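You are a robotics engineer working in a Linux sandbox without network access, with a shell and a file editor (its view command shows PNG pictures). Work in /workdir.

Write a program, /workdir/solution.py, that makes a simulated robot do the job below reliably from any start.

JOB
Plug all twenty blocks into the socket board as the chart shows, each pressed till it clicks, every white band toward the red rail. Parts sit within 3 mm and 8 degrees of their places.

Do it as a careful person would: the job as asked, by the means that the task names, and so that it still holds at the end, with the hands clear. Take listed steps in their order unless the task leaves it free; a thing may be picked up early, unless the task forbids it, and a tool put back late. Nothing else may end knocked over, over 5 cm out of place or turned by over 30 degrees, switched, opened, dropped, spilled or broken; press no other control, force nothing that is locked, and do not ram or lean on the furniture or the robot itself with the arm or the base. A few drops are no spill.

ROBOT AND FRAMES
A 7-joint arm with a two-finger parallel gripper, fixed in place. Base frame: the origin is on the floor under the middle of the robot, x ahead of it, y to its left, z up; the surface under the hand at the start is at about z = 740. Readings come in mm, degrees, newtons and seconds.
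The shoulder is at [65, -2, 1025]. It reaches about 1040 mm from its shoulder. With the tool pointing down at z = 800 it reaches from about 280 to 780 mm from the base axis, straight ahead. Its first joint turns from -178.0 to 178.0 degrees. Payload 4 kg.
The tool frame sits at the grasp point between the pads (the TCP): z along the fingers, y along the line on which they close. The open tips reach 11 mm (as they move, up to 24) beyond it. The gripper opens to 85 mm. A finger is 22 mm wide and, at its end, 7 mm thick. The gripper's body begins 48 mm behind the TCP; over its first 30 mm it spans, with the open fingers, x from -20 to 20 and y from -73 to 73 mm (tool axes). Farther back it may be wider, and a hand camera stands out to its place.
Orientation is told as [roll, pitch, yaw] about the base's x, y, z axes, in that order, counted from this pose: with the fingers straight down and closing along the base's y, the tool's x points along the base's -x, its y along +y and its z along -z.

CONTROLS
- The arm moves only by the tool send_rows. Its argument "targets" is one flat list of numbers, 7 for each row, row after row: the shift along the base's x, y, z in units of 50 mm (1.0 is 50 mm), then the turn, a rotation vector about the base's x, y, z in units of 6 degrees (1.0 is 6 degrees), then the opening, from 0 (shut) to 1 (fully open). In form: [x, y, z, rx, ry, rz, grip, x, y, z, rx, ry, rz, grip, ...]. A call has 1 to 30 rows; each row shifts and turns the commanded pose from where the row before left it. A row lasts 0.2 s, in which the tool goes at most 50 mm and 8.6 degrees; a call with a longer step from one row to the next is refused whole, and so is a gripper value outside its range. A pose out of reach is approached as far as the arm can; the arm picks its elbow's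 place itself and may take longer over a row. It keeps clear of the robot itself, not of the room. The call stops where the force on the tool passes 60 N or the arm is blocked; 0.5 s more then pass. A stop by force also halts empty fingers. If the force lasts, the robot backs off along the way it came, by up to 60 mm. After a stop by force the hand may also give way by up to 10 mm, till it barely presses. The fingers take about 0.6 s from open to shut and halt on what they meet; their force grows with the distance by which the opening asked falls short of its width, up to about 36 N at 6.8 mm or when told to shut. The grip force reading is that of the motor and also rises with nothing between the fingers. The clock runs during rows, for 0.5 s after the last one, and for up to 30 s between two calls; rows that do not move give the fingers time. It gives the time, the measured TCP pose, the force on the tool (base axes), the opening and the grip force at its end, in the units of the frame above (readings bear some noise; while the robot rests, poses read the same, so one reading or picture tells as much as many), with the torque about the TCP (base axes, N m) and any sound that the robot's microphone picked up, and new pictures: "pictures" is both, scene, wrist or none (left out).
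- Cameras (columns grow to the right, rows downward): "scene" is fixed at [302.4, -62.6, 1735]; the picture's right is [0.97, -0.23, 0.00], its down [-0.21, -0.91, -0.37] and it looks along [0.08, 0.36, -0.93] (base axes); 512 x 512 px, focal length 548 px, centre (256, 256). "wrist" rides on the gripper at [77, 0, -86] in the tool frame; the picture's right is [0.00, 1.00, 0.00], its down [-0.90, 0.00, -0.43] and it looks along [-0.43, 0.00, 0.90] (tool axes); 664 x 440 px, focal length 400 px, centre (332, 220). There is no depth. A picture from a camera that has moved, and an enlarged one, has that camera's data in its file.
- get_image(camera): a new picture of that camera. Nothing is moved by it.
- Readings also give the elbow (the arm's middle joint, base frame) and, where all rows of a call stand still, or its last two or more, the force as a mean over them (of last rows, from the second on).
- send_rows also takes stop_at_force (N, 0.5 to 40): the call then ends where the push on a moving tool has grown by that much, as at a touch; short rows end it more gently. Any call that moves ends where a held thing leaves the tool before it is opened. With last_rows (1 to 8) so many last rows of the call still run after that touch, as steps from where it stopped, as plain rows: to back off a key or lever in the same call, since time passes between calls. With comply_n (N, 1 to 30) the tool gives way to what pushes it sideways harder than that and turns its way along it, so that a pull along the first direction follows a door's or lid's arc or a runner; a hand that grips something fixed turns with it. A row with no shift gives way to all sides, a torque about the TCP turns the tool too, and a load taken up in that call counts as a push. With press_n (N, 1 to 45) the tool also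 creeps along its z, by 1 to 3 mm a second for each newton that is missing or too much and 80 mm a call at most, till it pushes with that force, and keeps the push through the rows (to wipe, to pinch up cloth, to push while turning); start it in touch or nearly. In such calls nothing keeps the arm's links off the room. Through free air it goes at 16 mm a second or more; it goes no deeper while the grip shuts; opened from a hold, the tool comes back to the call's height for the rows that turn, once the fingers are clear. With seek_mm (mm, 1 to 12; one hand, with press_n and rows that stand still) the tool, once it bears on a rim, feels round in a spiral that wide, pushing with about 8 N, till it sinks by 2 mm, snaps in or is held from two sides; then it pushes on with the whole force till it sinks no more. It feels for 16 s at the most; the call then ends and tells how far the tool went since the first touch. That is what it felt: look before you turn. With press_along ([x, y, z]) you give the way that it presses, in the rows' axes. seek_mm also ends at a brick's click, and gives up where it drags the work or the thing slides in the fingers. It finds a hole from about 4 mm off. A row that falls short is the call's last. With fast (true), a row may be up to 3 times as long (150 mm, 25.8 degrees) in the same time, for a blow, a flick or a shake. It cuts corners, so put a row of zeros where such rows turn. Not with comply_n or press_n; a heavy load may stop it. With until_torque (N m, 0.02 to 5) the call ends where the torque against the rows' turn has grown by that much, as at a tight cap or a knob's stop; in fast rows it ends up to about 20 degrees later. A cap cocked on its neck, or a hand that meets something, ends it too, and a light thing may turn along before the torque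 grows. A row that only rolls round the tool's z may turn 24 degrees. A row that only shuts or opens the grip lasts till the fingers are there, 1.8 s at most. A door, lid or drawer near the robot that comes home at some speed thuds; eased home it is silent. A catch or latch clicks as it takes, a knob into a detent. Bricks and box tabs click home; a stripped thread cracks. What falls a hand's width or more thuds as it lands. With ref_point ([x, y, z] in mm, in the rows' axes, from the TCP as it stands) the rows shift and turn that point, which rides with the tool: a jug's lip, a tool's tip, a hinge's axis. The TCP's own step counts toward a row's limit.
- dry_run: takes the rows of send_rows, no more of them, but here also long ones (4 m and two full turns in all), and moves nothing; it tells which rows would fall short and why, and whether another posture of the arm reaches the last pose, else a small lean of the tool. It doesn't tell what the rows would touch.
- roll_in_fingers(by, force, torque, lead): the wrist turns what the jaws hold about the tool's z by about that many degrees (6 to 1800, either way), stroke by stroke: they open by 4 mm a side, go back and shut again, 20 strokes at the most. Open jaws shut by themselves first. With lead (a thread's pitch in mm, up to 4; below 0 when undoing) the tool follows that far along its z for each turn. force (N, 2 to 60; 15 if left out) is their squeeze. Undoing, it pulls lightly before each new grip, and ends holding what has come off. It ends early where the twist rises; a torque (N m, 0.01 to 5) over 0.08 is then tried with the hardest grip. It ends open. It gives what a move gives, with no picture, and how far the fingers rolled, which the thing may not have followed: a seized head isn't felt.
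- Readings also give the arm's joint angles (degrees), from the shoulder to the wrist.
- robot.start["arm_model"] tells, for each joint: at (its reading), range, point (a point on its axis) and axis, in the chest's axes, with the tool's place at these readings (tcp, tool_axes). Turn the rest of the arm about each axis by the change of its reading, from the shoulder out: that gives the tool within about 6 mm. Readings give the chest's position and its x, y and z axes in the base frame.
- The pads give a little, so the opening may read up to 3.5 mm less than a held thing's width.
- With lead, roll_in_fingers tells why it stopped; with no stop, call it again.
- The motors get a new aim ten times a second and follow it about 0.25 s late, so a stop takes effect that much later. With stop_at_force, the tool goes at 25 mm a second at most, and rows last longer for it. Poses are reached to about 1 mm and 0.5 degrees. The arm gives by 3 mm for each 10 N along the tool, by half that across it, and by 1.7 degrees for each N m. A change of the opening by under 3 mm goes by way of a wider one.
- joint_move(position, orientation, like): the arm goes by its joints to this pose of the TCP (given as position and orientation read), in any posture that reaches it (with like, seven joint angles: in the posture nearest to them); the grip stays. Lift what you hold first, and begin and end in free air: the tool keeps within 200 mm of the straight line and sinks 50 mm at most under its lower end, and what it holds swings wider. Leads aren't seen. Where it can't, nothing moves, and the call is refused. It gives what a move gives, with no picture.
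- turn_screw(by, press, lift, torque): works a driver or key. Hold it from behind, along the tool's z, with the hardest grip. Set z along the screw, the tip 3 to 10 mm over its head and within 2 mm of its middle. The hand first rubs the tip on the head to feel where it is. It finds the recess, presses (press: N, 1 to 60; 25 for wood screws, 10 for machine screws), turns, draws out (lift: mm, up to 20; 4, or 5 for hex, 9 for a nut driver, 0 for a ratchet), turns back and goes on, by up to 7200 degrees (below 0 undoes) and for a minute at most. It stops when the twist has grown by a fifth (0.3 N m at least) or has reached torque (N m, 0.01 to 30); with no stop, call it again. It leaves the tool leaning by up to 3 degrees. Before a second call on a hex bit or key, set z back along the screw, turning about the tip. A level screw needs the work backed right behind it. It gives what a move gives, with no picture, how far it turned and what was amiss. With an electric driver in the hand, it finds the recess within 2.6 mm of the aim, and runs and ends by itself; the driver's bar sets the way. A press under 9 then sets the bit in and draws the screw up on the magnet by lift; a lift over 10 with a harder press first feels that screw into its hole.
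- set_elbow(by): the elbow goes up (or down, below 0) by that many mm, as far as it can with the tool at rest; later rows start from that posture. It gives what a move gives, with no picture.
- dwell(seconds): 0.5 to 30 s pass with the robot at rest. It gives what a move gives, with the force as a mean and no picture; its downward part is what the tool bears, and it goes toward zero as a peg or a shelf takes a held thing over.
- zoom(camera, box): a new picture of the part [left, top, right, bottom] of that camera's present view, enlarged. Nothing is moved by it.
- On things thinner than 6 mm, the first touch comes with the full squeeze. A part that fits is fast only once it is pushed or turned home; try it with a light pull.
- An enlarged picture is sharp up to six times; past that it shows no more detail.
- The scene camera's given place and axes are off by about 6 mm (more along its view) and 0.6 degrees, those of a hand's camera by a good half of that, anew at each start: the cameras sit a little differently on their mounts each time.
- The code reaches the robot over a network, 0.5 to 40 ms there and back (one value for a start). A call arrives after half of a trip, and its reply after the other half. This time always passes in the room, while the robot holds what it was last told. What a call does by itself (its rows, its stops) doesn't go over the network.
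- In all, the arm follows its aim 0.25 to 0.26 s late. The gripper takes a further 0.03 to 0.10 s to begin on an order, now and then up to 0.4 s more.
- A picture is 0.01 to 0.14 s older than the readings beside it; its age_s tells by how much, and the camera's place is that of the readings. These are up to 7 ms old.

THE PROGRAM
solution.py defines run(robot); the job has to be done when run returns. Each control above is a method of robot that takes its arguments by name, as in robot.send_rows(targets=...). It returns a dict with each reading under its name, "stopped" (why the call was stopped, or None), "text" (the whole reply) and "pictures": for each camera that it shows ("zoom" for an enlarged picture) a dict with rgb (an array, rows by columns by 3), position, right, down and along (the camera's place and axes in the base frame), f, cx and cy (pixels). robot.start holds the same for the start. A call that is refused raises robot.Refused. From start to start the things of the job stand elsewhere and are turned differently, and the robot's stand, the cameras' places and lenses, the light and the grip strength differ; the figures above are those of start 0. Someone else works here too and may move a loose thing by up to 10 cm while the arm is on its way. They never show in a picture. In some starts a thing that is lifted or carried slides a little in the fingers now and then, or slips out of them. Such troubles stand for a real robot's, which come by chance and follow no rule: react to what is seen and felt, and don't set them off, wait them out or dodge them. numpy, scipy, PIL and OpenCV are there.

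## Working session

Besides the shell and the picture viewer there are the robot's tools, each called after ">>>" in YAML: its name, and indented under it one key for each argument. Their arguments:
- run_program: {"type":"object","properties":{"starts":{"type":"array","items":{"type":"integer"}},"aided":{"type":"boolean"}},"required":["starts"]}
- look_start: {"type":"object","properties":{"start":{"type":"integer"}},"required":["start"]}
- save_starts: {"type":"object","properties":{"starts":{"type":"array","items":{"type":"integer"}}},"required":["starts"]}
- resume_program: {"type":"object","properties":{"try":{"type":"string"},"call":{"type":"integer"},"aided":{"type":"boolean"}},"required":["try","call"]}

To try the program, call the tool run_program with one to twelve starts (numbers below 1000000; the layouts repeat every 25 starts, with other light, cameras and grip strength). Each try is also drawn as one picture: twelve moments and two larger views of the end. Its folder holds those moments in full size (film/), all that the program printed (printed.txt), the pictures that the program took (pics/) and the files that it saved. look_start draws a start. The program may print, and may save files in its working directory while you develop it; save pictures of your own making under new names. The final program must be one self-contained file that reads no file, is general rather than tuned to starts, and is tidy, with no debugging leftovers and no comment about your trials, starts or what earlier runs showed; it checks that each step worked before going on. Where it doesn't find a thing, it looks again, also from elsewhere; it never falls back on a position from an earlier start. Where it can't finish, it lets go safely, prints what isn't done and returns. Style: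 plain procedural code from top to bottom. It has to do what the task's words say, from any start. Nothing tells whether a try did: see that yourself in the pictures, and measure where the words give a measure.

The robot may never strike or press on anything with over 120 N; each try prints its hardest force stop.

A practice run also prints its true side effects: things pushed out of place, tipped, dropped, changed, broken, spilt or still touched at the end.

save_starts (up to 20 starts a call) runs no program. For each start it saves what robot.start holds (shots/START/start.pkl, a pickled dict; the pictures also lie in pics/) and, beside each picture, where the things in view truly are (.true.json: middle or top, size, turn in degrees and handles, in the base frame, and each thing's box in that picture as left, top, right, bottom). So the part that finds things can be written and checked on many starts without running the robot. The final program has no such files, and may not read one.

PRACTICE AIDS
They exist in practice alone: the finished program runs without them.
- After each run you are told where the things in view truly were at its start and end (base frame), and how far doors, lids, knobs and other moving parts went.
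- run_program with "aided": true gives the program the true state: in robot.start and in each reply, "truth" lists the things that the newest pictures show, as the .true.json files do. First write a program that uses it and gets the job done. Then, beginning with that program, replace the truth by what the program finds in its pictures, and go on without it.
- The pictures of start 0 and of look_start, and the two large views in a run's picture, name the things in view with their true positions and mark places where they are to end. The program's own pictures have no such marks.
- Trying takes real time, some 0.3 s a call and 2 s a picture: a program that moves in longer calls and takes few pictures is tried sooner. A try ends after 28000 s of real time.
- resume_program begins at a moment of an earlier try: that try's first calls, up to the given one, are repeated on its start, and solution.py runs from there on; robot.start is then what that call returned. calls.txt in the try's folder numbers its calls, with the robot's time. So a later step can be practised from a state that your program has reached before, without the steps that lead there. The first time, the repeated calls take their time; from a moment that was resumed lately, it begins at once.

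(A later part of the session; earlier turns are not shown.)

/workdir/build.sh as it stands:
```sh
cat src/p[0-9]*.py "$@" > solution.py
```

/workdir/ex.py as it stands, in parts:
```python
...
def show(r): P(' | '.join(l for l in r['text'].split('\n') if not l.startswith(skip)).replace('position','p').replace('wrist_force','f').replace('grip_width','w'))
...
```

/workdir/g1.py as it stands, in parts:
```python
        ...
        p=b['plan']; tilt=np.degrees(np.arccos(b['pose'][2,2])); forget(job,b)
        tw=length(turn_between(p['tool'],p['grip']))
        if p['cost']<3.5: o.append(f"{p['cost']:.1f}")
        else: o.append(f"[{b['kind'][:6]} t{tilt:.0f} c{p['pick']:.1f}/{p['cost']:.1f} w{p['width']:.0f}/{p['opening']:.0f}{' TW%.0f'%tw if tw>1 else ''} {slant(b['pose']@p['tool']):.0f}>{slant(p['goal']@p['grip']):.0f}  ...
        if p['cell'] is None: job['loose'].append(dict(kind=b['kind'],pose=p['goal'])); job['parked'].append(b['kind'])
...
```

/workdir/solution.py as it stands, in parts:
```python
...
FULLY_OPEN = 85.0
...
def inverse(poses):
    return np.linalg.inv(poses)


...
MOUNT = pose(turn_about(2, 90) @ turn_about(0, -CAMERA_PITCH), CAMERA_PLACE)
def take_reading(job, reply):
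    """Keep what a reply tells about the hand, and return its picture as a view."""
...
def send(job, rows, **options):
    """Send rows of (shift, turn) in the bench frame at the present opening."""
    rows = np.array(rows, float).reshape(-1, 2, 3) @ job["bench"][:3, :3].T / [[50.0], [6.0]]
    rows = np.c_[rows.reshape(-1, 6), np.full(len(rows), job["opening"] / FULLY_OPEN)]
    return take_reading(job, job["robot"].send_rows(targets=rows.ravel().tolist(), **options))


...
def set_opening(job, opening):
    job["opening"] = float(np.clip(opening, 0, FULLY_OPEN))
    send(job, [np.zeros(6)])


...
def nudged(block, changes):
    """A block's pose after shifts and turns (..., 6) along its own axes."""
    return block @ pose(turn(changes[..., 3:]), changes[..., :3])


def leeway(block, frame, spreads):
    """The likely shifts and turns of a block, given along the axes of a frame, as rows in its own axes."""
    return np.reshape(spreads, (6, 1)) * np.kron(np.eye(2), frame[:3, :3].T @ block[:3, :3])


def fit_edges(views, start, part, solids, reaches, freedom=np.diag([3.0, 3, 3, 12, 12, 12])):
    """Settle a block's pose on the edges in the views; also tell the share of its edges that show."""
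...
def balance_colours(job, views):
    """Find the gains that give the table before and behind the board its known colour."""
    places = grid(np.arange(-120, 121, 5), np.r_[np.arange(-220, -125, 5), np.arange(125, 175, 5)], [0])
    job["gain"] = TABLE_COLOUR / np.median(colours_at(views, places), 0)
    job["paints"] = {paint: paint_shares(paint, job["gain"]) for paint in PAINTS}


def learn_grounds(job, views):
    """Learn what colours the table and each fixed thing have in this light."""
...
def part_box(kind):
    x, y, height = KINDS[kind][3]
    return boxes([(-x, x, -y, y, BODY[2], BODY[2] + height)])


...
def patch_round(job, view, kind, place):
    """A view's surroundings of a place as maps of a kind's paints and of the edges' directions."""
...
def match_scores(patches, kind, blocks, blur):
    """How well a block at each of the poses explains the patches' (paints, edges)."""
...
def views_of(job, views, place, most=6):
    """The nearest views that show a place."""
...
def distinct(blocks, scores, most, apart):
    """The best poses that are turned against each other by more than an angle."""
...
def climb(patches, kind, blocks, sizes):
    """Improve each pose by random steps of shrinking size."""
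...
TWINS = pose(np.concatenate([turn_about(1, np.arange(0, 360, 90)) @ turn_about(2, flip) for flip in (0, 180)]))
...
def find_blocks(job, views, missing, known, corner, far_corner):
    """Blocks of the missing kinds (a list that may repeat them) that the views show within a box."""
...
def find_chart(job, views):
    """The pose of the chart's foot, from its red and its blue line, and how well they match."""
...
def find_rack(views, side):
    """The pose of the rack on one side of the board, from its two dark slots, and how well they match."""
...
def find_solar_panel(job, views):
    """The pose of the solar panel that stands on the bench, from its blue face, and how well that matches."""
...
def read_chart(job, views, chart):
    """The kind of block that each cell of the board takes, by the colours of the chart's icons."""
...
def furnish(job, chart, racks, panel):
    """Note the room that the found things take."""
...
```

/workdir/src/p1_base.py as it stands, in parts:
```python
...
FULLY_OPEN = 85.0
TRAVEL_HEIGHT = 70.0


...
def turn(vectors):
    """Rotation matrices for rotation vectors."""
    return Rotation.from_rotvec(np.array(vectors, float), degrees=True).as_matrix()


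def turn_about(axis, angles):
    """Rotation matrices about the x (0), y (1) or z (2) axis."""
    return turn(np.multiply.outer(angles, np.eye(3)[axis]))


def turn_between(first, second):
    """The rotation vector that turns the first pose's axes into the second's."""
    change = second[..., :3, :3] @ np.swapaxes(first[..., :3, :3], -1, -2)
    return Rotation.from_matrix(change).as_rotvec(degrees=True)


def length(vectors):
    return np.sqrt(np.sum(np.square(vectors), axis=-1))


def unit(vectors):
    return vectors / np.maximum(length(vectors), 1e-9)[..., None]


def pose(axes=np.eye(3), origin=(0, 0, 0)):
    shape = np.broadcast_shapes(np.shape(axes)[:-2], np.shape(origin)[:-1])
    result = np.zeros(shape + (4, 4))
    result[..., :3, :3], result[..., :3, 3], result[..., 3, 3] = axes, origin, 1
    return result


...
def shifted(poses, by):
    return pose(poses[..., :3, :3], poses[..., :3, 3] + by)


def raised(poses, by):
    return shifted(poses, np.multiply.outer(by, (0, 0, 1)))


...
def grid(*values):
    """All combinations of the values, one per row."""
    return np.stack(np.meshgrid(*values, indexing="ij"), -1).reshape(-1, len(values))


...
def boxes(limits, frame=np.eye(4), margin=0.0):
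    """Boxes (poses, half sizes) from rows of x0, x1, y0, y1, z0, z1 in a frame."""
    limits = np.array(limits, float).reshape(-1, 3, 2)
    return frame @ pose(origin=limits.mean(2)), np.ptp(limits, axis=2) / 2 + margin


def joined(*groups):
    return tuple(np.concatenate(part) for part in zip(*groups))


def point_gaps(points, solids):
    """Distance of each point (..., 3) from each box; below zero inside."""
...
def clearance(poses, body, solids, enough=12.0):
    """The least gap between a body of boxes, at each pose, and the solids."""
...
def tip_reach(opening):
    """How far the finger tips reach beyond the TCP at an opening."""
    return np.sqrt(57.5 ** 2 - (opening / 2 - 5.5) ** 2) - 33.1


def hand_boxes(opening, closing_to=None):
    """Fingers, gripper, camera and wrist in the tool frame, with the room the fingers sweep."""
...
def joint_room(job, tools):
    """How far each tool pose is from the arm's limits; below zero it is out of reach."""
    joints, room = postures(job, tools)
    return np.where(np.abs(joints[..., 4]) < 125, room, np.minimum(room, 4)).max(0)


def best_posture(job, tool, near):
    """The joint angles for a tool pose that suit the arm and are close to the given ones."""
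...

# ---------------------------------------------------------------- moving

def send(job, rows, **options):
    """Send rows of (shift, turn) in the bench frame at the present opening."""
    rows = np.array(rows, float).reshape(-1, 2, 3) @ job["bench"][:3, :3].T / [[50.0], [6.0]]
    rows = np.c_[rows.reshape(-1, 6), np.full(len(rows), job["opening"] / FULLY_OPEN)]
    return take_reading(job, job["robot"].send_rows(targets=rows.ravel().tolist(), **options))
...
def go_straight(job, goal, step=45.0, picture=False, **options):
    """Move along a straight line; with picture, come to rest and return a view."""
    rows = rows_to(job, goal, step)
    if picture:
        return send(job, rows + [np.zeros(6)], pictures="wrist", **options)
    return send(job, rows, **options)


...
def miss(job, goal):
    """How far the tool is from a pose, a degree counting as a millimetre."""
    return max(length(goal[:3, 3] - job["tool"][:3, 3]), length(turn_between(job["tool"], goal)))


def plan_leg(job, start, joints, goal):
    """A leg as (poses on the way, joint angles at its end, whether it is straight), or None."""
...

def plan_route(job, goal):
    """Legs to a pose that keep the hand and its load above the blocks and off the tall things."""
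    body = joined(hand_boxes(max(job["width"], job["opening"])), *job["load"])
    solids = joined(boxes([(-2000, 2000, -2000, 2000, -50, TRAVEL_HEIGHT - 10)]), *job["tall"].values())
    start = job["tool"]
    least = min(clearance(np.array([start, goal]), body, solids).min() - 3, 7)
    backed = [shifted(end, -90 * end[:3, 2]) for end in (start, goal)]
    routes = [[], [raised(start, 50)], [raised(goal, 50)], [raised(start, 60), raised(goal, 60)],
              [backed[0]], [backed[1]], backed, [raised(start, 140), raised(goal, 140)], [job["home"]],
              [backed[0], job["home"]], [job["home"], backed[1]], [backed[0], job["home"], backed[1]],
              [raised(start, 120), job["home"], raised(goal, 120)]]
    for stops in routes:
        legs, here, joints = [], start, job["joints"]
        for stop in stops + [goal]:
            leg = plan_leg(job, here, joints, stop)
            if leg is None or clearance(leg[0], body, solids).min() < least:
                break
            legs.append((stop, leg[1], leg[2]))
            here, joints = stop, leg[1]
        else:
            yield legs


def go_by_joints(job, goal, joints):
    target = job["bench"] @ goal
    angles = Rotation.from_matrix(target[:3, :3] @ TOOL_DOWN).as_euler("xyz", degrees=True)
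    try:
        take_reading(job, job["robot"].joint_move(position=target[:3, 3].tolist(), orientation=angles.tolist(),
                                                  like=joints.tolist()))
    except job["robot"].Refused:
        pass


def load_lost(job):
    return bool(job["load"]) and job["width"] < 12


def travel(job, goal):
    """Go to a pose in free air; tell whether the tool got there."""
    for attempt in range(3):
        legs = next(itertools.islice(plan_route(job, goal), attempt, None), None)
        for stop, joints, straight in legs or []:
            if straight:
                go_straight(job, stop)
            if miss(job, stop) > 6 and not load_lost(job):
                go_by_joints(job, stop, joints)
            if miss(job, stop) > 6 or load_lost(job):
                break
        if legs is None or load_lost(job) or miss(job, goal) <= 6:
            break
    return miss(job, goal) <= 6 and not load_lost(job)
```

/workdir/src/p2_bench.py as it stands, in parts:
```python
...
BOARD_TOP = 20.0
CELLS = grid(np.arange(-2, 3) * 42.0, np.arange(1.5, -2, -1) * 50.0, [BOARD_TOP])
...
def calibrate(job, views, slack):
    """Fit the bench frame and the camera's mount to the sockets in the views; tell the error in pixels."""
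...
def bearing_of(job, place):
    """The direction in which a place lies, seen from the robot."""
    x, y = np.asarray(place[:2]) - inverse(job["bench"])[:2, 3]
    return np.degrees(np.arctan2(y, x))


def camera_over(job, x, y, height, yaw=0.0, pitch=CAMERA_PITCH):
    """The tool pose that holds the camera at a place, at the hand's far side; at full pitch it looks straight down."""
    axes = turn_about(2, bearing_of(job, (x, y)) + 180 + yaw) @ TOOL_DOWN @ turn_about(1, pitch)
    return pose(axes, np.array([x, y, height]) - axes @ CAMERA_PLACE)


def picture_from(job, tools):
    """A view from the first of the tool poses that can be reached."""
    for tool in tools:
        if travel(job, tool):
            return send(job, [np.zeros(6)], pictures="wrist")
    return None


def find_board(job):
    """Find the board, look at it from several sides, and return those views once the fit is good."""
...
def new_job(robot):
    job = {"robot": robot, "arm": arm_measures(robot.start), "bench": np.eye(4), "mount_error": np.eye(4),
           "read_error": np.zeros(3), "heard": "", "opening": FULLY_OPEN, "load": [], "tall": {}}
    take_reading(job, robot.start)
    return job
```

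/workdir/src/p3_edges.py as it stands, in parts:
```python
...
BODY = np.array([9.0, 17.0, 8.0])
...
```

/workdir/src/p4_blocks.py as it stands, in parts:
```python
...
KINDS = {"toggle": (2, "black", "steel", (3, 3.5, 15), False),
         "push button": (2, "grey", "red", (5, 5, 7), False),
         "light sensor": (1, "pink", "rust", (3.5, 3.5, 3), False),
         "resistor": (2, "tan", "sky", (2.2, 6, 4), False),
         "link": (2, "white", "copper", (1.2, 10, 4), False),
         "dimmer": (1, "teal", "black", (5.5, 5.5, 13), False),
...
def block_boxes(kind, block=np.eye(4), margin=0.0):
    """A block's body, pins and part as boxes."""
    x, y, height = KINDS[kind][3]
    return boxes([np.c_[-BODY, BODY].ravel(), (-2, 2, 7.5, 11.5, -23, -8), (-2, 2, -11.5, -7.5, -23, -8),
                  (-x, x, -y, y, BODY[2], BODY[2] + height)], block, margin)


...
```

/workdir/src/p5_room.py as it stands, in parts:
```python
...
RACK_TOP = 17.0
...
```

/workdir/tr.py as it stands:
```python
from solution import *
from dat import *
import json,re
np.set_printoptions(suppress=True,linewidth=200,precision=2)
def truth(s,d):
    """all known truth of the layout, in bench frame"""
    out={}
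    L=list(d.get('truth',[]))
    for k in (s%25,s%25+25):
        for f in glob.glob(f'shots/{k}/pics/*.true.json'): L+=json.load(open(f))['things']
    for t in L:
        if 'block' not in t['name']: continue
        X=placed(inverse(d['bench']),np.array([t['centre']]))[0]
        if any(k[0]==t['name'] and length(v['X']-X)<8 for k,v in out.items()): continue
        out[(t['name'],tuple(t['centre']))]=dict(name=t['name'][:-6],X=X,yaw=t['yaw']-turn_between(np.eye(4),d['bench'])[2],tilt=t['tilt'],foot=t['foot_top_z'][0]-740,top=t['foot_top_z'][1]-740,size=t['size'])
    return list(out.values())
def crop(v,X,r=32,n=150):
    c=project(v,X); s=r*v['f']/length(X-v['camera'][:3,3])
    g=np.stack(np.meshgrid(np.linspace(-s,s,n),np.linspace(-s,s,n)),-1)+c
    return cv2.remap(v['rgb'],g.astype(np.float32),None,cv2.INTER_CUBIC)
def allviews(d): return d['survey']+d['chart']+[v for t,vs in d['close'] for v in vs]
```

```bash
cd /workdir; cat > src/p6_plan.py <<'E'


# ---------------------------------------------------------------- choosing a grip

STEEPEST = 66.0


@functools.cache
def square_grips():
    """Grips on two opposite faces of a block: the tool's pose in the block's frame, the width, the hold's cost."""
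    tools, widths, costs = [], [], []
    for axis, asides in ((0, (0, -5, 5, -10, 10, -15, 15)), (1, (0, -3, 3, -6, 6)), (2, (-24, 24, -21, 21, -18, 18))):
        width, closing = 2 * BODY[axis], np.eye(3)[axis]
        face = grid(*[[0] if other == axis else np.arange(0.5 - half, half) for other, half in enumerate(BODY)])
        for side, angle in grid((1, -1), np.arange(0, 360, 7.5)):
            along = turn_about(axis, angle) @ np.eye(3)[2 if axis < 2 else 0]
            axes = np.array([np.cross(side * closing, along), side * closing, along]).T
            spots = face @ axes
            for aside, depth in grid(asides, (12, 9, 7, 5, 3.5, 2, 0.5, -1, -2.5)):
                touched = spots[(np.abs(spots[:, 0] - aside) < 11) & (spots[:, 2] < depth)]
                if len(touched) >= 45:
                    tools.append(pose(axes, axes @ (aside, 0, depth - tip_reach(width))))
                    widths.append(width)
                    costs.append(220 / len(touched) + (length(touched.mean(0)) / 9) ** 2 + (0, 0.5, 3)[axis])
    return np.array(tools), np.array(widths), np.array(costs)


@functools.cache
def clear_grips(kind):
    """Which of the square grips keep off a kind's pins and part."""
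    grips, widths, _ = square_grips()
    frames, halves = block_boxes(kind)
    clear = np.zeros(len(grips), bool)
    for width in np.unique(widths):
        clear[widths == width] = clearance(grips[widths == width], hand_boxes(width), (frames[1:], halves[1:]), 1.0) > 0.8
    return clear


def grip_options(block, askew):
    """Ways to take a block, as columns of a table.  Fingers that come in askew turn the block as they shut."""
    grips, widths, costs = (column[clear_grips(block["kind"])] for column in square_grips())
    tools, spans = block["pose"] @ grips, widths
    if askew:
        random = np.random.default_rng(0)
        rows = random.choice(np.nonzero((costs < 3) & (slant(tools) < 95))[0], 40000)
        grips, widths, costs = grips[rows], widths[rows], costs[rows]
        angles = np.sqrt(random.random(len(rows))) * np.where(widths < 20, 48, 15)
        twists = unit(np.cross(grips[:, :3, 1], random.normal(size=(len(rows), 3)))) * angles[:, None]
        tools = pose(turn(twists)) @ grips
        spans = 4 * np.ceil(np.abs(tools[:, :3, 1]) @ BODY / 2)
        tools, costs = block["pose"] @ tools, costs + 3 + angles / np.where(widths < 20, 7, 3)
    closing = tools[:, :3, 1]
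    ways = unit(UP - closing * closing[:, 2:])
    if askew:
        ways[::2] = -tools[::2, :3, 2]
    table = {"grip": grips, "width": widths, "tool": tools, "span": spans, "way": ways,
             "cost": costs + 0.6 * (slant(tools) / 45) ** 2}
    return rows_of(table, (slant(tools) < STEEPEST) & (np.abs(closing[:, 2]) < 0.75))


def rows_of(table, rows):
    return {name: column[rows] for name, column in table.items()}


def slant(tools):
    return np.degrees(np.arccos(np.clip(-tools[..., 2, 2], -1, 1)))


def squeeze_cost(gaps, least):
    """A cost that grows as a clearance shrinks, and is infinite below the least one."""
    return np.where(gaps < least, np.inf, 3 / np.maximum(gaps - least + 0.8, 0.1) ** 1.3)


def reach_cost(job, tools, ways):
    room = np.minimum(joint_room(job, tools), joint_room(job, shifted(tools, 60 * ways)))
    return np.where(room < 2, np.inf, 0.15 * np.maximum(14 - room, 0))


def near(solids, place, radius):
    close = point_gaps(np.asarray(place)[None], solids)[0] < radius
    return solids[0][close], solids[1][close]


def other_blocks(job, but, margin=0.0):
    return joined(boxes([]), *[block_boxes(block["kind"], block["pose"], margin)
                               for block in job["loose"] + job["plugged"] if block is not but])


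def obstacles(job, place, but):
    """All that stands on the table round a place, but for one block."""
    return joined(near(joined(job["supports"], other_blocks(job, but)), place, 190), *job["tall"].values())


def path_gaps(tools, ways, body, solids):
    """The least clearance of a body that leaves each tool pose along a way."""
    gaps = clearance(tools, body, solids)
    for far in (10, 25, 42, 60):
        free = np.nonzero(gaps > 0)[0]
        gaps[free] = np.minimum(gaps[free], clearance(shifted(tools[free], far * ways[free]), body, solids))
    return gaps


def pick_costs(job, block, options):
    """The cost of taking a block in ways of one width and span, and the opening to come with."""
    tools, ways, width, span = options["tool"], options["way"], options["width"][0], options["span"][0]
    place = block["pose"][:3, 3]
    solids, clutter = obstacles(job, place, block), near(job["clutter"], place, 130)
    costs, openings = np.full(len(tools), np.inf), np.zeros(len(tools))
    floor = clearance(tools, hand_boxes(span, width), TABLE)
    rows = np.nonzero(floor > 1.2)[0]
    for gap, extra in ((2.5, 2.0), (4.0, 0.7), (6.5, 0.0)):
        hand = hand_boxes(span + 2 * gap, width)
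        gaps = path_gaps(tools[rows], ways[rows], hand, solids)
        cost = extra + squeeze_cost(gaps, 0.5) + 0.5 * squeeze_cost(floor[rows], 1.2)
        cost += np.clip(2 - clearance(tools[rows], hand, clutter), 0, 6)
        better = cost < costs[rows]
        costs[rows[better]], openings[rows[better]] = cost[better], span + 2 * gap
        rows = rows[gaps > 0.5]
    for tried in job["tried"]:
        if length(tried[:3, 3] - place) < 45:
            costs += 4 * np.exp(-(length(turn_between(tried, tools)) / 20) ** 2)
    return options["cost"] + costs, openings


def put_costs(job, block, tools, width):
    """The cost of setting a block down with the tool at each pose, and the opening to let go with."""
    costs, openings = np.full(len(tools), np.inf), np.zeros(len(tools))
    solids = joined(obstacles(job, tools[0, :3, 3], block), TABLE)
    base = reach_cost(job, tools, UP) + (slant(tools) / 45) ** 2
    rows = np.nonzero(np.isfinite(base))[0]
    for gap, extra in ((2.0, 0.5), (3.5, 0.0)):
        gaps = path_gaps(tools[rows], np.tile(UP, (len(rows), 1)), hand_boxes(width + 2 * gap, width), solids)
        cost = base[rows] + extra + squeeze_cost(gaps, 0.5)
        better = cost < costs[rows]
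        costs[rows[better]], openings[rows[better]] = cost[better], width + 2 * gap
        rows = rows[gaps > 0.5]
    return costs, openings


def cell_pose(cell, flip=0):
    return pose(turn_about(2, flip), CELLS[cell] + BODY[2] * UP)


def upright(block):
    return block[2, 2] > 0.95


def destinations(job, block):
    """Where a block may go next, as (cost, cell or None, pose): its cell, else a rack, upright or on its side."""
    kind, taken = block["kind"], [other["cell"] for other in job["plugged"]]
    places = [(3 * job["refused"].count(cell), cell, cell_pose(cell, flip))
              for cell in range(len(CELLS)) if job["wanted"][cell] == kind and cell not in taken
              for flip in ((0,) if KINDS[kind][4] else (0, 180))]
    again = 2 * job["parked"].count(kind)
    for rack, along in itertools.product(job["racks"], (0, -60, 60, -120, 120)):
        places += [(4.5 + again, None, rack @ pose(turn_about(2, flip), (slot, along, RACK_TOP + BODY[2])))
                   for slot in RACK_SLOTS for flip in (0, 180)]
        places += [(11 + again, None, rack @ pose(turn_about(2, yaw) @ turn_about(1, roll), (0, along, RACK_TOP + BODY[0])))
                   for yaw in (0, 180) for roll in (90, -90)]
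    others = joined(*job["tall"].values(), other_blocks(job, block))
    gaps = clearance(np.array([place[2] for place in places]), block_boxes(kind), others, 40.0)
    return sorted([(cost + (cell is None) * (40 - gap) / 12, cell, goal)
                   for (cost, cell, goal), gap in zip(places, gaps) if gap > (3 if cell is not None else 12)],
                  key=lambda place: place[0])


def best_put(job, block, places, grips, width, costs, limit=np.inf):
    """Of grips with costs so far, the one and the place that cost least in all, if below a limit."""
    best = None
    for extra, cell, goal in places:
        slants = slant(goal @ grips)
        least = costs + extra + (slants / 45) ** 2 + 0.3
        rows = np.nonzero((slants < STEEPEST) & (least < limit))[0]
        rows = rows[np.argsort(least[rows])[:200]]
        if len(rows):
            totals, openings = put_costs(job, block, goal @ grips[rows], width)
            totals += costs[rows] + extra
            if totals.min() < limit:
                limit, row = totals.min(), rows[totals.argmin()]
                best = {"cost": limit, "row": row, "cell": cell, "goal": goal, "release": openings[totals.argmin()]}
    return best


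def plan_move(job, block):
    """The cheapest way to take a block and set it down at one of its destinations."""
    lifted = raised(block["pose"], np.array([5.0, 12.0, 22.0]))
    buried = clearance(lifted, block_boxes(block["kind"]), other_blocks(job, block, -1.0)).min() < 0
    places, best = destinations(job, block), {"cost": np.inf, "pick": np.inf}
    for askew in (False, True):
        if askew and best["pick"] < 8:
            break
        table = grip_options(block, askew)
        table["cost"] += 5 * buried + reach_cost(job, table["tool"], table["way"])
        slants = slant(table["grip"])
        least = table["cost"] + np.where(slants < STEEPEST, (slants / 45) ** 2, 11) + 0.5
        for batch in np.split(np.argsort(least), [300, 2500]):
            sizes = np.c_[table["width"][batch], table["span"][batch]]
            for size in np.unique(sizes, axis=0):
                options = rows_of(table, batch[(sizes == size).all(1) & (least[batch] < best["cost"])])
                if len(options["cost"]):
                    picks, openings = pick_costs(job, block, options)
                    put = best_put(job, block, places, options["grip"], size[0], picks, best["cost"])
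                    if put:
                        best = rows_of(dict(options, pick=picks, opening=openings), put["row"]) | put
    return best


def next_block(job):
    """The block to move next, with its plan: toppled ones first, while the board leaves room for a leaning hand."""
    stale = [block for block in job["loose"] if "plan" in block]
    while job["loose"]:
        for block in job["loose"]:
            if "plan" not in block:
                block["plan"] = plan_move(job, block)
        block = min(job["loose"], key=lambda block: block["plan"]["pick"] + 0.3 * block["plan"]["cost"]
                    + 7 * upright(block["pose"]))
        possible = np.isfinite(block["plan"]["cost"])
        redo = [other for other in stale if other is block or not possible][:1]
        if not redo:
            return block if possible else None
        del redo[0]["plan"]
        stale = [other for other in stale if other is not redo[0]]
    return None


def forget(job, block):
    """Take a block off the list of loose ones; its neighbours may now be easier to take."""
    job["loose"] = [other for other in job["loose"] if other is not block]
    for other in job["loose"]:
        if "plan" in other and other["plan"]["pick"] > 3 and length(other["pose"][:3, 3] - block["pose"][:3, 3]) < 120:
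            del other["plan"]
E
python - <<'E'
p=open('src/p1_base.py').read()
p=p.replace('''TRAVEL_HEIGHT = 70.0
''','''TRAVEL_HEIGHT = 68.0
UP = np.array([0.0, 0.0, 1.0])
''')
p=p.replace("np.multiply.outer(by, (0, 0, 1))","np.multiply.outer(by, UP)")
p=p.replace('''# ---------------------------------------------------------------- moving

''','''# ---------------------------------------------------------------- moving

TABLE = boxes([(-2000, 2000, -2000, 2000, -50, 0)])


''')
old=p[p.index("def plan_route"):p.index("def go_by_joints")]
new='''def hand_and_load(job):
    return joined(hand_boxes(max(job["width"], job["opening"])), *job["load"])


def side_steps(end):
    """No stop, or one above or behind the end of a route, the nearest first."""
    return [[]] + [[shifted(end, up * UP - back * end[:3, 2])]
                   for up, back in ((55, 0), (0, 90), (60, 90), (150, 0), (0, 190))]


def plan_route(job, goal):
    """Routes to a pose that keep the hand and its load above the blocks and off the tall things.

    A leg is (pose, joint angles, how): "straight", "gently" where it passes close by something, or "joints".
    """
    body, tall = hand_and_load(job), joined(boxes([]), *job["tall"].values())
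    ends = np.array([job["tool"], goal])
    lowest = min(clearance(ends, body, TABLE, 100.0).min() - 3, TRAVEL_HEIGHT - 5)
    closest = min(clearance(ends, body, tall).min() - 1.5, 8)
    exits, entries = side_steps(ends[0]), side_steps(goal)
    choices = sorted(itertools.product(range(6), range(2), range(6)), key=lambda choice: np.dot(choice, (1, 4, 1)))
    known = {}
    for out, home, back in choices:
        legs, here, joints = [], ends[0], job["joints"]
        for stop in exits[out] + [job["home"]] * home + entries[back] + [goal]:
            key = here.tobytes() + stop.tobytes()
            if key not in known:
                known[key], leg = None, plan_leg(job, here, joints, stop)
                if leg and clearance(leg[0], body, TABLE, 100.0).min() >= lowest:
                    gap = clearance(leg[0], body, tall, 15.0).min()
                    if gap >= (closest if leg[2] else 12):
                        known[key] = (stop, leg[1], "joints" if not leg[2] else "straight" if gap >= 12 else "gently")
            if known[key] is None:
                break
            legs.append(known[key])
            here, joints = known[key][:2]
        else:
            yield legs


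'''
p=p.replace(old,new)
old=p[p.index("def travel"):]
new='''def travel(job, goal):
    """Go to a pose in free air; tell whether the tool got there."""
    if best_posture(job, goal, job["joints"]) is None:
        return False
    for attempt in range(3):
        legs = next(itertools.islice(plan_route(job, goal), attempt, None), None)
        for stop, joints, how in legs or []:
            if how == "straight":
                go_straight(job, stop)
            if how == "gently":
                go_straight(job, stop, 6.0, stop_at_force=6)
            elif miss(job, stop) > 6 and not load_lost(job):
                go_by_joints(job, stop, joints)
            if miss(job, stop) > 6 or load_lost(job):
                break
        if legs is None or load_lost(job) or miss(job, goal) <= 6:
            break
    return miss(job, goal) <= 6 and not load_lost(job)
'''
p=p.replace(old,new)
open('src/p1_base.py','w').write(p)
g=open('g1.py').read()
g=g.replace("turn_between(p['tool'],p['grip'])","turn_between(p['tool'],b['pose']@p['grip'])").replace("slant(b['pose']@p['tool'])","slant(p['tool'])")
open('g1.py','w').write(g)
E
sh build.sh; (python g1.py 103 104 105 > o1.txt 2>&1 &); python g1.py 106 108 109 110 > o2.txt 2>&1; sleep 20; cat o1.txt o2.txt
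```

```text
103 26 s left [] 1.5 1.5 1.5 [light  t90 c5.6/7.6 w34/42 45>45 cell] 1.5 1.5 1.6 1.6 1.7 1.8 1.9 1.9 2.1 2.3 1.5 [buzzer t1 c5.1/5.2 w34/47 1>0 cell] [capaci t1 c3.5/5.6 w34/47 1>0 cell] [link t1 c7.6/7.9 w18/37 TW13 20>15 cell]
104 30 s left [] [capaci t89 c2.1/13.4 w34/47 1>0 side] [capaci t90 c4.7/6.6 w34/47 37>52 cell] 1.5 1.5 1.5 1.5 1.5 1.5 1.6 1.6 1.7 1.8 1.7 1.8 2.1 [green  t91 c2.2/13.6 w34/47 1>0 side] [green  t90 c4.3/9.8 w34/47 45>45 cell] [diode t90 c9.2/20.4 w16/29 15>15 side] [diode t90 c4.3/9.8 w34/47 45>45 cell] [yellow t89 c9.3/20.5 w16/29 15>15 side] [yellow t90 c4.7/6.6 w34/47 38>52 cell] [resist t1 c11.2/11.7 w18/49 TW32 23>15 cell]
105 29 s left [] [green  t50 c4.0/5.0 w34/47 28>23 cell] [bulb t54 c4.3/5.1 w34/47 39>15 cell] [diode t149 c2.8/15.2 w34/47 14>45 side] [diode t90 c4.7/6.6 w34/47 38>52 cell] 1.5 1.5 1.5 1.5 1.5 1.5 1.5 1.5 1.7 1.8 1.7 1.7 2.0 1.5 1.7 [diode t61 c7.7/12.7 w34/47 31>30 cell] [yellow t89 c9.1/20.4 w16/29 15>15 side] [yellow t90 c4.5/9.5 w34/47 60>30 cell]
106 24 s left [] [dimmer t53 c4.1/5.2 w34/47 30>23 cell] [push b t89 c4.4/7.0 w34/47 29>60 cell] [diode t101 c2.3/14.0 w34/47 4>15 side] [diode t90 c5.1/6.1 w34/47 60>30 cell] 1.5 1.5 1.5 1.7 1.7 1.7 1.7 1.8 1.7 1.8 1.9 2.1 1.5 2.5 [green  t89 c5.3/17.2 w34/47 39>38 side] [green  t90 c4.5/9.5 w34/47 60>30 cell] [red la t2 c11.3/12.7 w18/36 TW33 43>30 cell]
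108 22 s left [] [push b t89 c2.1/13.4 w34/47 1>0 side] [link t92 c4.2/6.8 w34/47 32>60 cell] [diode t89 c4.5/6.4 w34/47 36>52 cell] [push b t90 c4.5/9.5 w34/47 60>30 cell] 1.5 1.5 1.6 1.6 1.6 1.6 1.8 2.1 1.7 1.9 1.9 1.9 1.5 2.6 [resist t90 c9.5/20.6 w16/29 7>8 side] [resist t90 c4.3/9.8 w34/47 45>45 cell]
109 18 s left [] 1.5 1.5 1.5 1.5 1.5 1.6 1.8 1.7 1.8 2.1 1.8 2.1 1.8 2.1 1.9 2.1 2.4 [link t1 c1.9/6.4 w34/47 1>0 cell] [red la t90 c9.1/20.4 w16/29 14>15 side] [red la t90 c4.7/9.7 w34/47 60>30 cell]
110 28 s left [] [power  t57 c4.0/5.1 w34/47 34>22 cell] [yellow t88 c2.0/13.3 w34/47 3>0 side] [yellow t90 c5.1/6.1 w34/47 60>30 cell] 1.5 1.5 1.5 1.5 1.5 1.5 1.6 1.6 1.6 1.6 1.6 1.8 2.0 2.0 2.6 [green  t1 c4.1/4.6 w18/31 15>15 cell] [bulb t89 c9.1/20.2 w34/39 1>0 side] [bulb t90 c4.7/9.9 w34/47 52>38 cell] [link t1 c8.3/9.3 w18/45 TW19 27>22 cell]
```

```bash
cd /workdir; cat > src/p7_look.py <<'E'


# ---------------------------------------------------------------- looking round

BENCH_CORNERS = np.array([(-380.0, -250.0), (480.0, 330.0)])


def chart_views(job, height):
    views = [picture_from(job, [camera_over(job, x, y, height + more, (90 - bearing_of(job, (x, y))) * square, pitch)
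                                for square in (1, 0.5) for y, more, pitch in ((30, 0, 65), (70, 30, 58), (100, 60, 50))])
             for x in (100, 0, -100)]
    return [view for view in views if view is not None]


def survey(job, height):
    """Views of the whole bench."""
    set_opening(job, FULLY_OPEN)
    across = (-270, -110, 50, 210, 360)
    rows = ((-170, across, 25), (-70, across[::-1], -5), (-20, across, 25), (130, across[::-1], 25),
            (240, (-300, -190, 230, 340), 25))
    views = [picture_from(job, [camera_over(job, x, y + aside, height + 40 * (y > 200), 0, pitch + more)
                                for aside in (0, -40, 40, -80, -120) for more in (0, -12, 12, -25)])
             for y, xs, pitch in rows for x in xs]
    return [view for view in views if view is not None]


def aimed_at(job, place, distance, side, pitch, yaw):
    """The tool pose from which the camera sees a place above the fingers, from the left (-1), middle or right (1)."""
    tool = camera_over(job, *place[:2], 0, yaw, pitch) @ pose(turn_about(0, 10 * side))
    camera = tool @ MOUNT
    return shifted(tool, place - distance * camera[:3, :3] @ unit(np.array([-0.3 * side, -0.2, 1])) - camera[:3, 3])


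def views_round(job, place, distance):
    """Views of a place from four sides, as far as the arm gets there."""
    set_opening(job, FULLY_OPEN)
    solids, views = joined(boxes([(-2000, 2000, -2000, 2000, -50, TRAVEL_HEIGHT - 15)]), *job["tall"].values()), []
    for side, pitch in ((-1, 14), (0, 34), (1, 14), (0, -4)):
        tools = np.array([aimed_at(job, place, distance + far, side * part, pitch + more, 0)
                          for part in (1, 0.4) for more in (0, 12, -12, 24) for far in (0, 50, 110)])
        tools = tools[(clearance(tools, hand_boxes(FULLY_OPEN), solids, 20.0) > 14) & (joint_room(job, tools) > 4)]
        views.append(picture_from(job, tools[:9:3]))
    return [view for view in views if view is not None]


def missing_kinds(job):
    kinds = list(job["wanted"])
    for block in job["loose"] + job["plugged"]:
        kinds.remove(block["kind"])
    return kinds


def refit(job, block, views, spreads):
    """The pose at which the views show a block close to where it was, or None if they don't."""
    kind, before = block["kind"], block["pose"]
    solids = near(joined(job["supports"], other_blocks(job, block)), before[:3, 3], 100)
    found, share = fit_edges(views, before, part_box(kind), solids, (3.0, 2.0, 1.2, 0.8), leeway(before, np.eye(4), spreads))
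    patches = [patch_round(job, view, kind, found[:3, 3]) for view in views]
    paint, edges = match_scores(patches, kind, found[None], 1.0)[:, 0]
    same = length(found[:3, 3] - before[:3, 3]) < 5 and length(turn_between(before, found)) < 14
    return found if same and share > 0.38 and paint > -0.05 and share + paint + edges > 1.0 else None


def take_stock(job, views, corners):
    """Bring the list of loose blocks between two corners up to date."""
    for block in job["loose"]:
        place = block["pose"][:3, 3]
        showing = views_of(job, views, place)
        if len(showing) >= 2 and (corners[0] < place[:2]).all() and (place[:2] < corners[1]).all():
            found = refit(job, block, showing, (3, 3, 3, 10, 10, 10))
            if found is None:
                forget(job, block)
            else:
                block["pose"] = found
    if missing_kinds(job):
        job["loose"] += find_blocks(job, views, missing_kinds(job), job["loose"] + job["plugged"], *corners)


def look_again(job, place, reach):
    """Look for blocks within some reach of a place."""
    place = np.r_[place[:2], 20.0]
    take_stock(job, views_round(job, place, 190 + reach), place[:2] + [[-reach], [reach]])


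def search_bench(job, views):
    """Find the blocks in the views, and take a closer look at those that have toppled or show poorly."""
    take_stock(job, views, BENCH_CORNERS)
    for block in job["loose"]:
        if block["score"] < 1.6 or not upright(block["pose"]):
            place = block["pose"][:3, 3]
            close = views_round(job, place, 200)
            forget(job, block)
            take_stock(job, close + views_of(job, views, place), place[:2] + [[-25], [25]])


def learn_bench(job):
    """Find the board, the chart, the racks and the blocks; tell what could not be found, if anything."""
    board_views = find_board(job)
    if board_views is None:
        return "the board"
    job["tall"] = {"back of the bench": boxes([(-260, 310, 170, 260, 0, 60), (-260, 310, 200, 330, 0, 160),
                                               (-260, 310, 260, 500, 0, 280), (295, 900, 80, 260, 0, 140),
                                               (370, 900, 260, 500, 0, 300)])}
    views = board_views
    for height in (330, 380):
        charts = chart_views(job, height + 90)
        views = views + survey(job, height)
        calibrate(job, views + charts, 3)
        balance_colours(job, board_views + charts)
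        chart, score = find_chart(job, charts) if charts else (None, 0.0)
        job["wanted"] = read_chart(job, charts, chart) if score > 0.6 else None
        if job["wanted"]:
            racks = [rack for rack, score in (find_rack(views, side) for side in (-1, 1)) if score > 0.4]
            panel, score = find_solar_panel(job, views)
            furnish(job, chart, racks, panel if score > 0.5 else None)
            learn_grounds(job, views)
            search_bench(job, views + charts)
            return None
    return "the chart"


def check_board(job):
    """Look at the board, and count as loose again any block that doesn't sit in its cell the right way round."""
    views = views_round(job, np.array([0.0, 0.0, BOARD_TOP]), 290)
    for block in job["plugged"]:
        kind, goal = block["kind"], block["pose"]
        showing = views_of(job, views, goal[:3, 3])
        if len(showing) < 2:
            continue
        found = refit(job, block, showing, (2, 2, 3, 5, 5, 5))
        patches = [patch_round(job, view, kind, goal[:3, 3]) for view in showing]
        right, wrong = match_scores(patches, kind, goal @ TWINS[[0, 4]], 1.0)[0]
        if found is None or length(found[:3, 3] - goal[:3, 3]) > 2.5 or KINDS[kind][4] and wrong > right + 0.05:
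            job["plugged"] = [other for other in job["plugged"] if other is not block]
    take_stock(job, views, np.array([(-130, -130), (130, 130)]))
E
cat > src/p8_work.py <<'E'


# ---------------------------------------------------------------- taking and plugging a block

PIN_LENGTH = 15.0
HELD_VIEW = [200, 180, 464, 400]


def hover_over(job, tool, way):
    """The pose back along a way from which the hand and its load pass over all blocks."""
    lowest = clearance(tool, hand_and_load(job), TABLE, 100.0)[0]
    return shifted(tool, way * max((TRAVEL_HEIGHT - lowest) / way[2], 35))


def feel_to(job, goal, step=5.0, force=5.0):
    """Move slowly, stopping at a touch; tell whether nothing was met."""
    go_straight(job, goal, step, stop_at_force=force)
    return not job["stopped"]


def settle(job, goal, within):
    """Correct the tool's pose till it is close to a goal."""
    for _ in range(5):
        if miss(job, goal) < within or not feel_to(job, goal, 2.0):
            break
    return miss(job, goal) < 2 * within


def ease_off(job):
    """Give way till the hand barely presses."""
    for _ in range(2):
        if length(job["force"]) > 4:
            send(job, [np.r_[unit(job["force"]) * min(length(job["force"]) / 2.5, 8), 0, 0, 0]])


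def let_go(job, opening, way):
    """Open the hand and draw it back."""
    ease_off(job)
    set_opening(job, opening)
    job["load"] = []
    go_straight(job, hover_over(job, job["tool"], way), 12.0)


def hold(job, block, grip):
    job["load"] = [block_boxes(block["kind"], inverse(grip))]
    return grip


def seen_grip(job, block, view, grip):
    """How the fingers hold a block, from a view of it and from how they were thought to; None if it doesn't show."""
    kind, tool = block["kind"], view["tool"]
    view["clear"][3:-3, 3:-3] = 255
    start = tool @ inverse(grip)
    skew = 1.5 if job["width"] < 19 else 4

    def fit(guess):
        return fit_edges([view], guess, part_box(kind), boxes([]), (3.0, 2.0, 1.2, 0.8, 0.6),
                         leeway(guess, tool, (2.5, 1, 1.5, skew, 6, skew)))

    found, share = fit(start)
    if share < 0.55:
        patches = [patch_round(job, view, kind, start[:3, 3])]
        moves = grid(np.arange(-15, 16, 3), [0], np.arange(-9, 10, 3), (-12, 0, 12), np.arange(-60, 61, 12), (-12, 0, 12))
        guesses = nudged(start, moves @ leeway(start, tool, np.ones(6)))
        guesses = distinct(guesses, match_scores(patches, kind, guesses, 2.0).sum(0), 5, 14)
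        fits = [(found, share + 0.1)] + [fit(guess) for guess in climb(patches, kind, guesses, (1.5, 1.0))[0]]
        blocks, shares = map(np.array, zip(*fits))
        best = (match_scores(patches, kind, blocks, 1.0).sum(0) + 2 * shares).argmax()
        found, share = blocks[best], shares[best]
    return inverse(found) @ tool if share > 0.35 else None


def take(job, block):
    """Check that a block is still there, grip it and lift it; return the grip, or None with the hand empty."""
    plan = block["plan"]
    way, relative = plan["way"], inverse(block["pose"]) @ plan["tool"]
    set_opening(job, plan["opening"])
    if not travel(job, hover_over(job, plan["tool"], way)):
        return None
    found = refit(job, block, [send(job, [np.zeros(6)], pictures="wrist")], (3, 3, 0.5, 1.5, 1.5, 6))
    if found is None:
        return None
    block["pose"], goal = found, found @ relative
    goal = raised(goal, max(1.2 - clearance(goal, hand_boxes(plan["width"]), TABLE)[0], 0))
    before = shifted(goal, 18 * way)
    if feel_to(job, before) and settle(job, before, 0.9):
        feel_to(job, goal, 3.0, 4.0)
    if miss(job, goal) < 3.5:
        ease_off(job)
        settle(job, goal, 1.0)
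        grip = plan["grip"] @ inverse(goal) @ job["tool"]
        grip[:3, 3] -= grip[:3, 1] * (grip[:3, 1] @ grip[:3, 3])
        set_opening(job, 0)
        if plan["width"] - 5 < job["width"] < plan["span"] + 4:
            hold(job, block, grip)
            view = go_straight(job, hover_over(job, job["tool"], way), 10.0, picture=True)
            if not load_lost(job):
                seen = seen_grip(job, block, view, grip)
                return hold(job, block, grip if seen is None else seen)
    let_go(job, plan["opening"], way)
    return None


def push_in(job, goal, seek):
    """Push a held block's pins down to a tool pose; tell how far it stays above it."""
    if seek:
        feel_to(job, raised(job["tool"], -7), 1.0, 3.0)
        down = (-job["bench"][:3, 2]).tolist()
        send(job, [np.zeros(6)] * 2, press_n=12, seek_mm=4, press_along=down)
    else:
        feel_to(job, raised(job["tool"], goal[2, 3] - 3 - job["tool"][2, 3]), 2.0, 7.0)
    return job["tool"][2, 3] - goal[2, 3]


def set_down(job, block, grip, place):
    """Line a held block up over a place and lower it; return the grip and how that ended."""
    goal, plug = place["goal"], place["cell"] is not None
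    height = 4 + PIN_LENGTH * upright(goal)
    for attempt in range(3):
        if not feel_to(job, raised(goal @ grip, height + 3 * (attempt > 0))) and not attempt:
            return grip, "blocked"
        view = take_reading(job, job["robot"].zoom(camera="wrist", box=HELD_VIEW))
        seen = None if load_lost(job) else seen_grip(job, block, view, grip)
        if seen is not None:
            grip = hold(job, block, seen)
        if load_lost(job) or np.isinf(put_costs(job, block, (goal @ grip)[None], job["width"] - 1.5)[0][0]):
            return grip, "blocked"
        settle(job, raised(goal @ grip, height), 0.6)
        job["heard"] = ""
        if not upright(goal):
            feel_to(job, raised(goal @ grip, -3), 1.5, 2.5)
            return grip, "done"
        left = push_in(job, goal @ grip, attempt > 0)
        if plug and left < 10 and "snap" not in job["heard"]:
            send(job, [np.zeros(6)] * 5, press_n=20, press_along=(-job["bench"][:3, 2]).tolist())
            left = job["tool"][2, 3] - (goal @ grip)[2, 3]
        if "snap" in job["heard"] if plug else left < 3:
            return grip, "done"
        ease_off(job)
        go_straight(job, raised(job["tool"], height + 3 - left), 5.0)
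        if left < 2:
            return grip, "refused"
    return grip, "blocked"


def drop_off(job, block, grip):
    """Lay a held block down just as it is held, on a free spot; return that spot."""
    body, held = hand_and_load(job), inverse(grip)
    spots = grid(np.arange(-180, 261, 20), np.arange(-170, 150, 20), [0])
    heights = np.array([2.0 + max(top for top, frame_gaps in ((0, 0),))])
    return None


def deliver(job, block, grip):
    """Carry a held block to the best place for it and leave it there; tell whether that worked."""
    for attempt in range(5):
        width = round(job["width"] + 1)
        place = best_put(job, block, destinations(job, block), grip[None], width, np.zeros(1))
        if place is None:
            break
        tool, outcome = place["goal"] @ grip, "blocked"
        if travel(job, hover_over(job, tool, UP)):
            grip, outcome = set_down(job, block, grip, place)
        if load_lost(job):
            return False
        if outcome == "done":
            let_go(job, place["release"], UP)
            moved = {"kind": block["kind"], "pose": place["goal"], "cell": place["cell"], "score": np.inf}
            job["loose" if place["cell"] is None else "plugged"].append(moved)
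            job["parked"] += [block["kind"]] * (place["cell"] is None)
            return True
        job["tried"].append(tool)
        job["refused"] += [place["cell"]] * (outcome == "refused")
        go_straight(job, hover_over(job, job["tool"], UP), 10.0)
    lay_down(job, block, grip)
    return False


def lay_down(job, block, grip):
    """Lay a held block on a free spot just as it is held."""
    spots = grid(np.arange(-180, 261, 20), np.arange(-160, 141, 20), [0])
    axes = camera_over(job, 0, 0, 0, 0, 0)[:3, :3]
    tools = pose(axes, spots)
    tools = raised(tools, 100 - clearance(raised(tools, 100), hand_and_load(job), TABLE, 200.0))
    tools = np.concatenate([tools, raised(tools, RACK_TOP)])
    room = clearance(tools, hand_and_load(job), joined(other_blocks(job, block), *job["tall"].values()), 40.0)
    under = clearance(raised(tools, 1.0), hand_and_load(job), job["supports"], 20.0)
    on_table = np.arange(len(tools)) < len(spots)
    on_rack = point_gaps(tools[:, :3, 3] * (1, 1, 0), job["fixed"]["racks"]).min(1) < 1
    scores = np.where(on_table, np.minimum(room, 2 * under), np.where(on_rack & (under > 0), room - 10, -np.inf))
    for tool in tools[np.argsort(0.02 * length(tools[:, :2, 3]) - scores)[:6]]:
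        if travel(job, hover_over(job, tool, UP)) or load_lost(job):
            break
    feel_to(job, raised(job["tool"], -job["tool"][2, 3]), 3.0, 3.0)
    let_go(job, job["width"] + 12, UP)


def move_block(job, block):
    """Take a block to its cell or to a rack; where that fails, look where the blocks now are."""
    plan, start = block["plan"], block["pose"][:3, 3]
    grip = take(job, block)
    forget(job, block)
    if grip is None:
        job["tried"].append(plan["tool"])
        look_again(job, start, 115)
    elif not deliver(job, block, grip):
        job["load"], place = [], job["tool"][:3, 3]
        go_straight(job, hover_over(job, job["tool"], UP), 12.0)
        look_again(job, place, 115)


def run(robot):
    job = new_job(robot)
    unfound = learn_bench(job)
    if unfound:
        print(f"Not done: {unfound} was not found, so no block is plugged in.")
        return
    moves = 0
    for height in (360, 310, 390, None):
        while moves < 70 and (block := next_block(job)):
            move_block(job, block)
            moves += 1
        check_board(job)
        if len(job["plugged"]) == len(CELLS) or height is None:
            break
        if missing_kinds(job):
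            search_bench(job, survey(job, height))
    travel(job, job["home"])
    left = missing_kinds(job) + [block["kind"] for block in job["loose"]]
    if left:
        print("Not done: these blocks are not plugged in: " + ", ".join(left))
E
python - <<'E'
p=open('src/p8_work.py').read()
p=p[:p.index("def drop_off")]+p[p.index("def deliver"):]
open('src/p8_work.py','w').write(p)
p=open('src/p2_bench.py').read()
p=p.replace('''"opening": FULLY_OPEN, "load": [], "tall": {}}''','''"opening": FULLY_OPEN, "load": [], "tall": {}, "loose": [],
           "plugged": [], "clutter": boxes([]), "tried": [], "refused": [], "parked": []}''')
open('src/p2_bench.py','w').write(p)
p=open('src/p6_plan.py').read()
p=p.replace('''    for tried in job["tried"]:
        if length(tried[:3, 3] - place) < 45:
            costs += 4 * np.exp(-(length(turn_between(tried, tools)) / 20) ** 2)
    return options["cost"] + costs, openings''','''    return options["cost"] + costs + repeat_cost(job, tools), openings''')
p=p.replace('''def near(solids''','''def repeat_cost(job, tools):
    """A cost for tool poses like those at which something has failed."""
    costs = np.zeros(len(tools))
    for tried in job["tried"]:
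        rows = length(tools[:, :3, 3] - tried[:3, 3]) < 25
        if rows.any():
            costs[rows] += 4 * np.exp(-(length(turn_between(tried, tools[rows])) / 20) ** 2)
    return costs


def near(solids''')
p=p.replace("base = reach_cost(job, tools, UP) + (slant","base = reach_cost(job, tools, UP) + repeat_cost(job, tools) + (slant")
open('src/p6_plan.py','w').write(p)
E
cat > src/dev.py <<'E'


import pickle, time, sys, traceback
np.set_printoptions(suppress=True,linewidth=200,precision=1)
_F=open('log.txt','w'); _T0=time.time(); _S={'t':0,'n':0,'pic':0}
def _p(*a): print(*a,file=_F,flush=True)
def _pack(v):
    d={k:v[k] for k in ('given','camera','f','centre','tool','opening')}; d['png']=cv2.imencode('.png',v['rgb'])[1]; return d
def _pp(P): return 'None' if P is None else f"{P[:3,3]} t{np.degrees(np.arccos(np.clip(P[2,2],-1,1))):.0f} y{np.degrees(np.arctan2(-P[0,1],P[1,1])):.0f}"
def _df(A,B): return np.r_[B[:3,3]-A[:3,3],turn_between(A,B)]
def _wrap(name):
    def deco(f):
        orig=globals()[name]; globals()[name]=lambda *a,**k:f(orig,*a,**k)
    return deco
def _state(job,name):
    pickle.dump({k:([{a:b for a,b in x.items() if a!='views'} for x in v] if k in('loose','plugged') else v) for k,v in job.items() if k not in ('robot','paints','grounds')},open(name,'wb'))
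@_wrap('take_reading')
def _(o,job,reply):
    _S['n']+=1; _S['t']=reply.get('t',_S['t']); v=o(job,reply)
    if reply.get('pictures'): _S['pic']+=1
    h=[l for l in reply.get('text','').splitlines() if l.startswith('heard')]
    if h or reply.get('stopped'): _p('      !',_S['n'],h,reply.get('stopped'),job['force'],job['width'])
    if v is not None: v['no']=_S['pic']
    return v
@_wrap('go_by_joints')
def _(o,job,goal,q):
    o(job,goal,q)
    if miss(job,goal)>4: _p('      joints',q.round(),job['joints'],round(miss(job,goal),1))
@_wrap('travel')
def _(o,job,goal):
    n=_S['n']; r=o(job,goal)
    if not r and best_posture(job,goal,job['joints']) is not None: _p('    travel FAILED',_pp(goal),'calls',_S['n']-n,round(miss(job,goal),1),job['joints'])
    return r
@_wrap('feel_to')
def _(o,job,goal,step=5.0,force=5.0):
    d=length(goal[:3,3]-job['tool'][:3,3]); r=o(job,goal,step,force); _p(f'      feel {d:.1f} ->',_df(goal,job['tool']),job['force'],r); return r
@_wrap('set_opening')
def _(o,job,w):
    o(job,w)
    if w<85: _p('      open',round(float(w),1),job['width'],job['force'])
@_wrap('fit_edges')
def _(o,*a):
    r=o(*a); _S['share']=r[1]; _S.setdefault('shares',[]).append(round(float(r[1]),2)); return r
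@_wrap('match_scores')
def _(o,*a):
    r=o(*a); _S['ms']=r; return r
@_wrap('refit')
def _(o,job,block,views,spreads):
    r=o(job,block,views,spreads)
    if len(views)==1 or r is None or 'cell' in block: _p('    refit',block['kind'],len(views),[v['no'] for v in views],'None' if r is None else _df(block['pose'],r),f"s{_S['share']:.2f} p{_S['ms'][0,0]:.2f} e{_S['ms'][1,0]:.2f}")
    if len(views)==1: pickle.dump((_pack(views[0]),block['kind'],block['pose'],r),open(f"hover{views[0]['no']:03d}.pkl",'wb'))
    return r
@_wrap('seen_grip')
def _(o,job,block,view,grip):
    _S['shares']=[]; r=o(job,block,view,grip); T=view['tool']
    _p('    seen',view['no'],'None' if r is None else _df(inverse(grip),inverse(r)),_S['shares'],'re',job['read_error'])
    pickle.dump((_pack(view),block['kind'],T@inverse(grip),None if r is None else T@inverse(r)),open(f"held{view['no']:03d}.pkl",'wb')); return r
@_wrap('find_blocks')
def _(o,job,views,missing,known,c0,c1):
    t=time.process_time(); r=o(job,views,missing,known,c0,c1)
    _p('  find',len(views),'views',c0,c1,len(missing),'missing',round(time.process_time()-t),'s')
    for b in r: _p('     ',b['kind'],_pp(b['pose']),f"S{b['score']:.2f} s{b['share']:.2f} p{b['paint']:.2f}")
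    left=list(missing); [left.remove(b['kind']) for b in r]
    if left: _p('      NOT FOUND',left)
    _S['f']=_S.get('f',0)+1
    pickle.dump({'survey':[_pack(v) for v in views],'close':[],'bench':job['bench'],'missing':missing,'corners':(c0,c1),'known':[(b['kind'],b['pose']) for b in known],'found':[(b['kind'],b['pose']) for b in r]},open(f"find{_S['f']:02d}.pkl",'wb'))
    return r
@_wrap('learn_grounds')
def _(o,job,views):
    o(job,views); pickle.dump({k:v for k,v in job.items() if k!='robot'},open('job.pkl','wb'))
    _p('bench',_pp(job['bench']),'robot',inverse(job['bench'])[:2,3],'views',len(views),'racks',[_pp(r) for r in job['racks']],list(job['tall']),'wanted',job['wanted']==_W,_S['n'],_S['t'],round(time.time()-_T0))
_W=['toggle','resistor','diode','red lamp','push button','link','power resistor','green lamp','toggle','dimmer','resistor','yellow lamp','push button','diode','link','buzzer','light sensor','power resistor','capacitor','bulb']
@_wrap('move_block')
def _(o,job,b):
    p=b['plan']; _S['m']=_S.get('m',0)+1; _state(job,f"state{_S['m']:02d}.pkl")
    _p(f"MOVE {_S['m']} {b['kind']} {_pp(b['pose'])} c{p['pick']:.1f}/{p['cost']:.1f} w{p['width']:.0f}/{p['opening']:.0f} tw{length(turn_between(p['tool'],b['pose']@p['grip'])):.0f} {slant(p['tool']):.0f}>{slant(p['goal']@p['grip']):.0f} cell {p['cell']} call {_S['n']} t {_S['t']} real {time.time()-_T0:.0f} cpu {time.process_time():.0f}")
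    o(job,b)
@_wrap('take')
def _(o,job,b):
    r=o(job,b)
    if r is None: _p('  TAKE FAILED')
    return r
@_wrap('set_down')
def _(o,job,b,grip,place):
    r=o(job,b,grip,place); _p('  set_down',place['cell'],_pp(place['goal']),r[1] if r[1]=='done' else r[1].upper(),_df(place['goal']@r[0],job['tool']),job['force']); return r
@_wrap('push_in')
def _(o,job,goal,seek):
    a=_df(goal,job['tool']); r=o(job,goal,seek); _p('    push','SEEK' if seek else '',a,'left',round(r,1),job['force'],job['heard']); return r
@_wrap('deliver')
def _(o,job,b,grip):
    r=o(job,b,grip)
    if not r: _p('  DELIVER FAILED',job['width'],_pp(job['tool']))
    return r
@_wrap('lay_down')
def _(o,*a): _p('  LAY DOWN'); return o(*a)
@_wrap('check_board')
def _(o,job):
    _p('CHECK',len(job['plugged']),'loose',[(b['kind'],_pp(b['pose'])) for b in job['loose']]); _state(job,'statez.pkl'); o(job); _p('CHECKED',len(job['plugged']),'call',_S['n'],'t',_S['t'],'real',round(time.time()-_T0),'cpu',round(time.process_time()))
@_wrap('run')
def _(o,robot):
    try: o(robot)
    except Exception: _p('EXCEPTION',traceback.format_exc()); raise
E
sh build.sh src/dev.py; cd /tmp && python -c "
import sys; sys.path.insert(0,'/workdir'); import solution"; python -m pyflakes /workdir/solution.py 2>&1 | head
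```

```text
python3.13: No module named pyflakes
```

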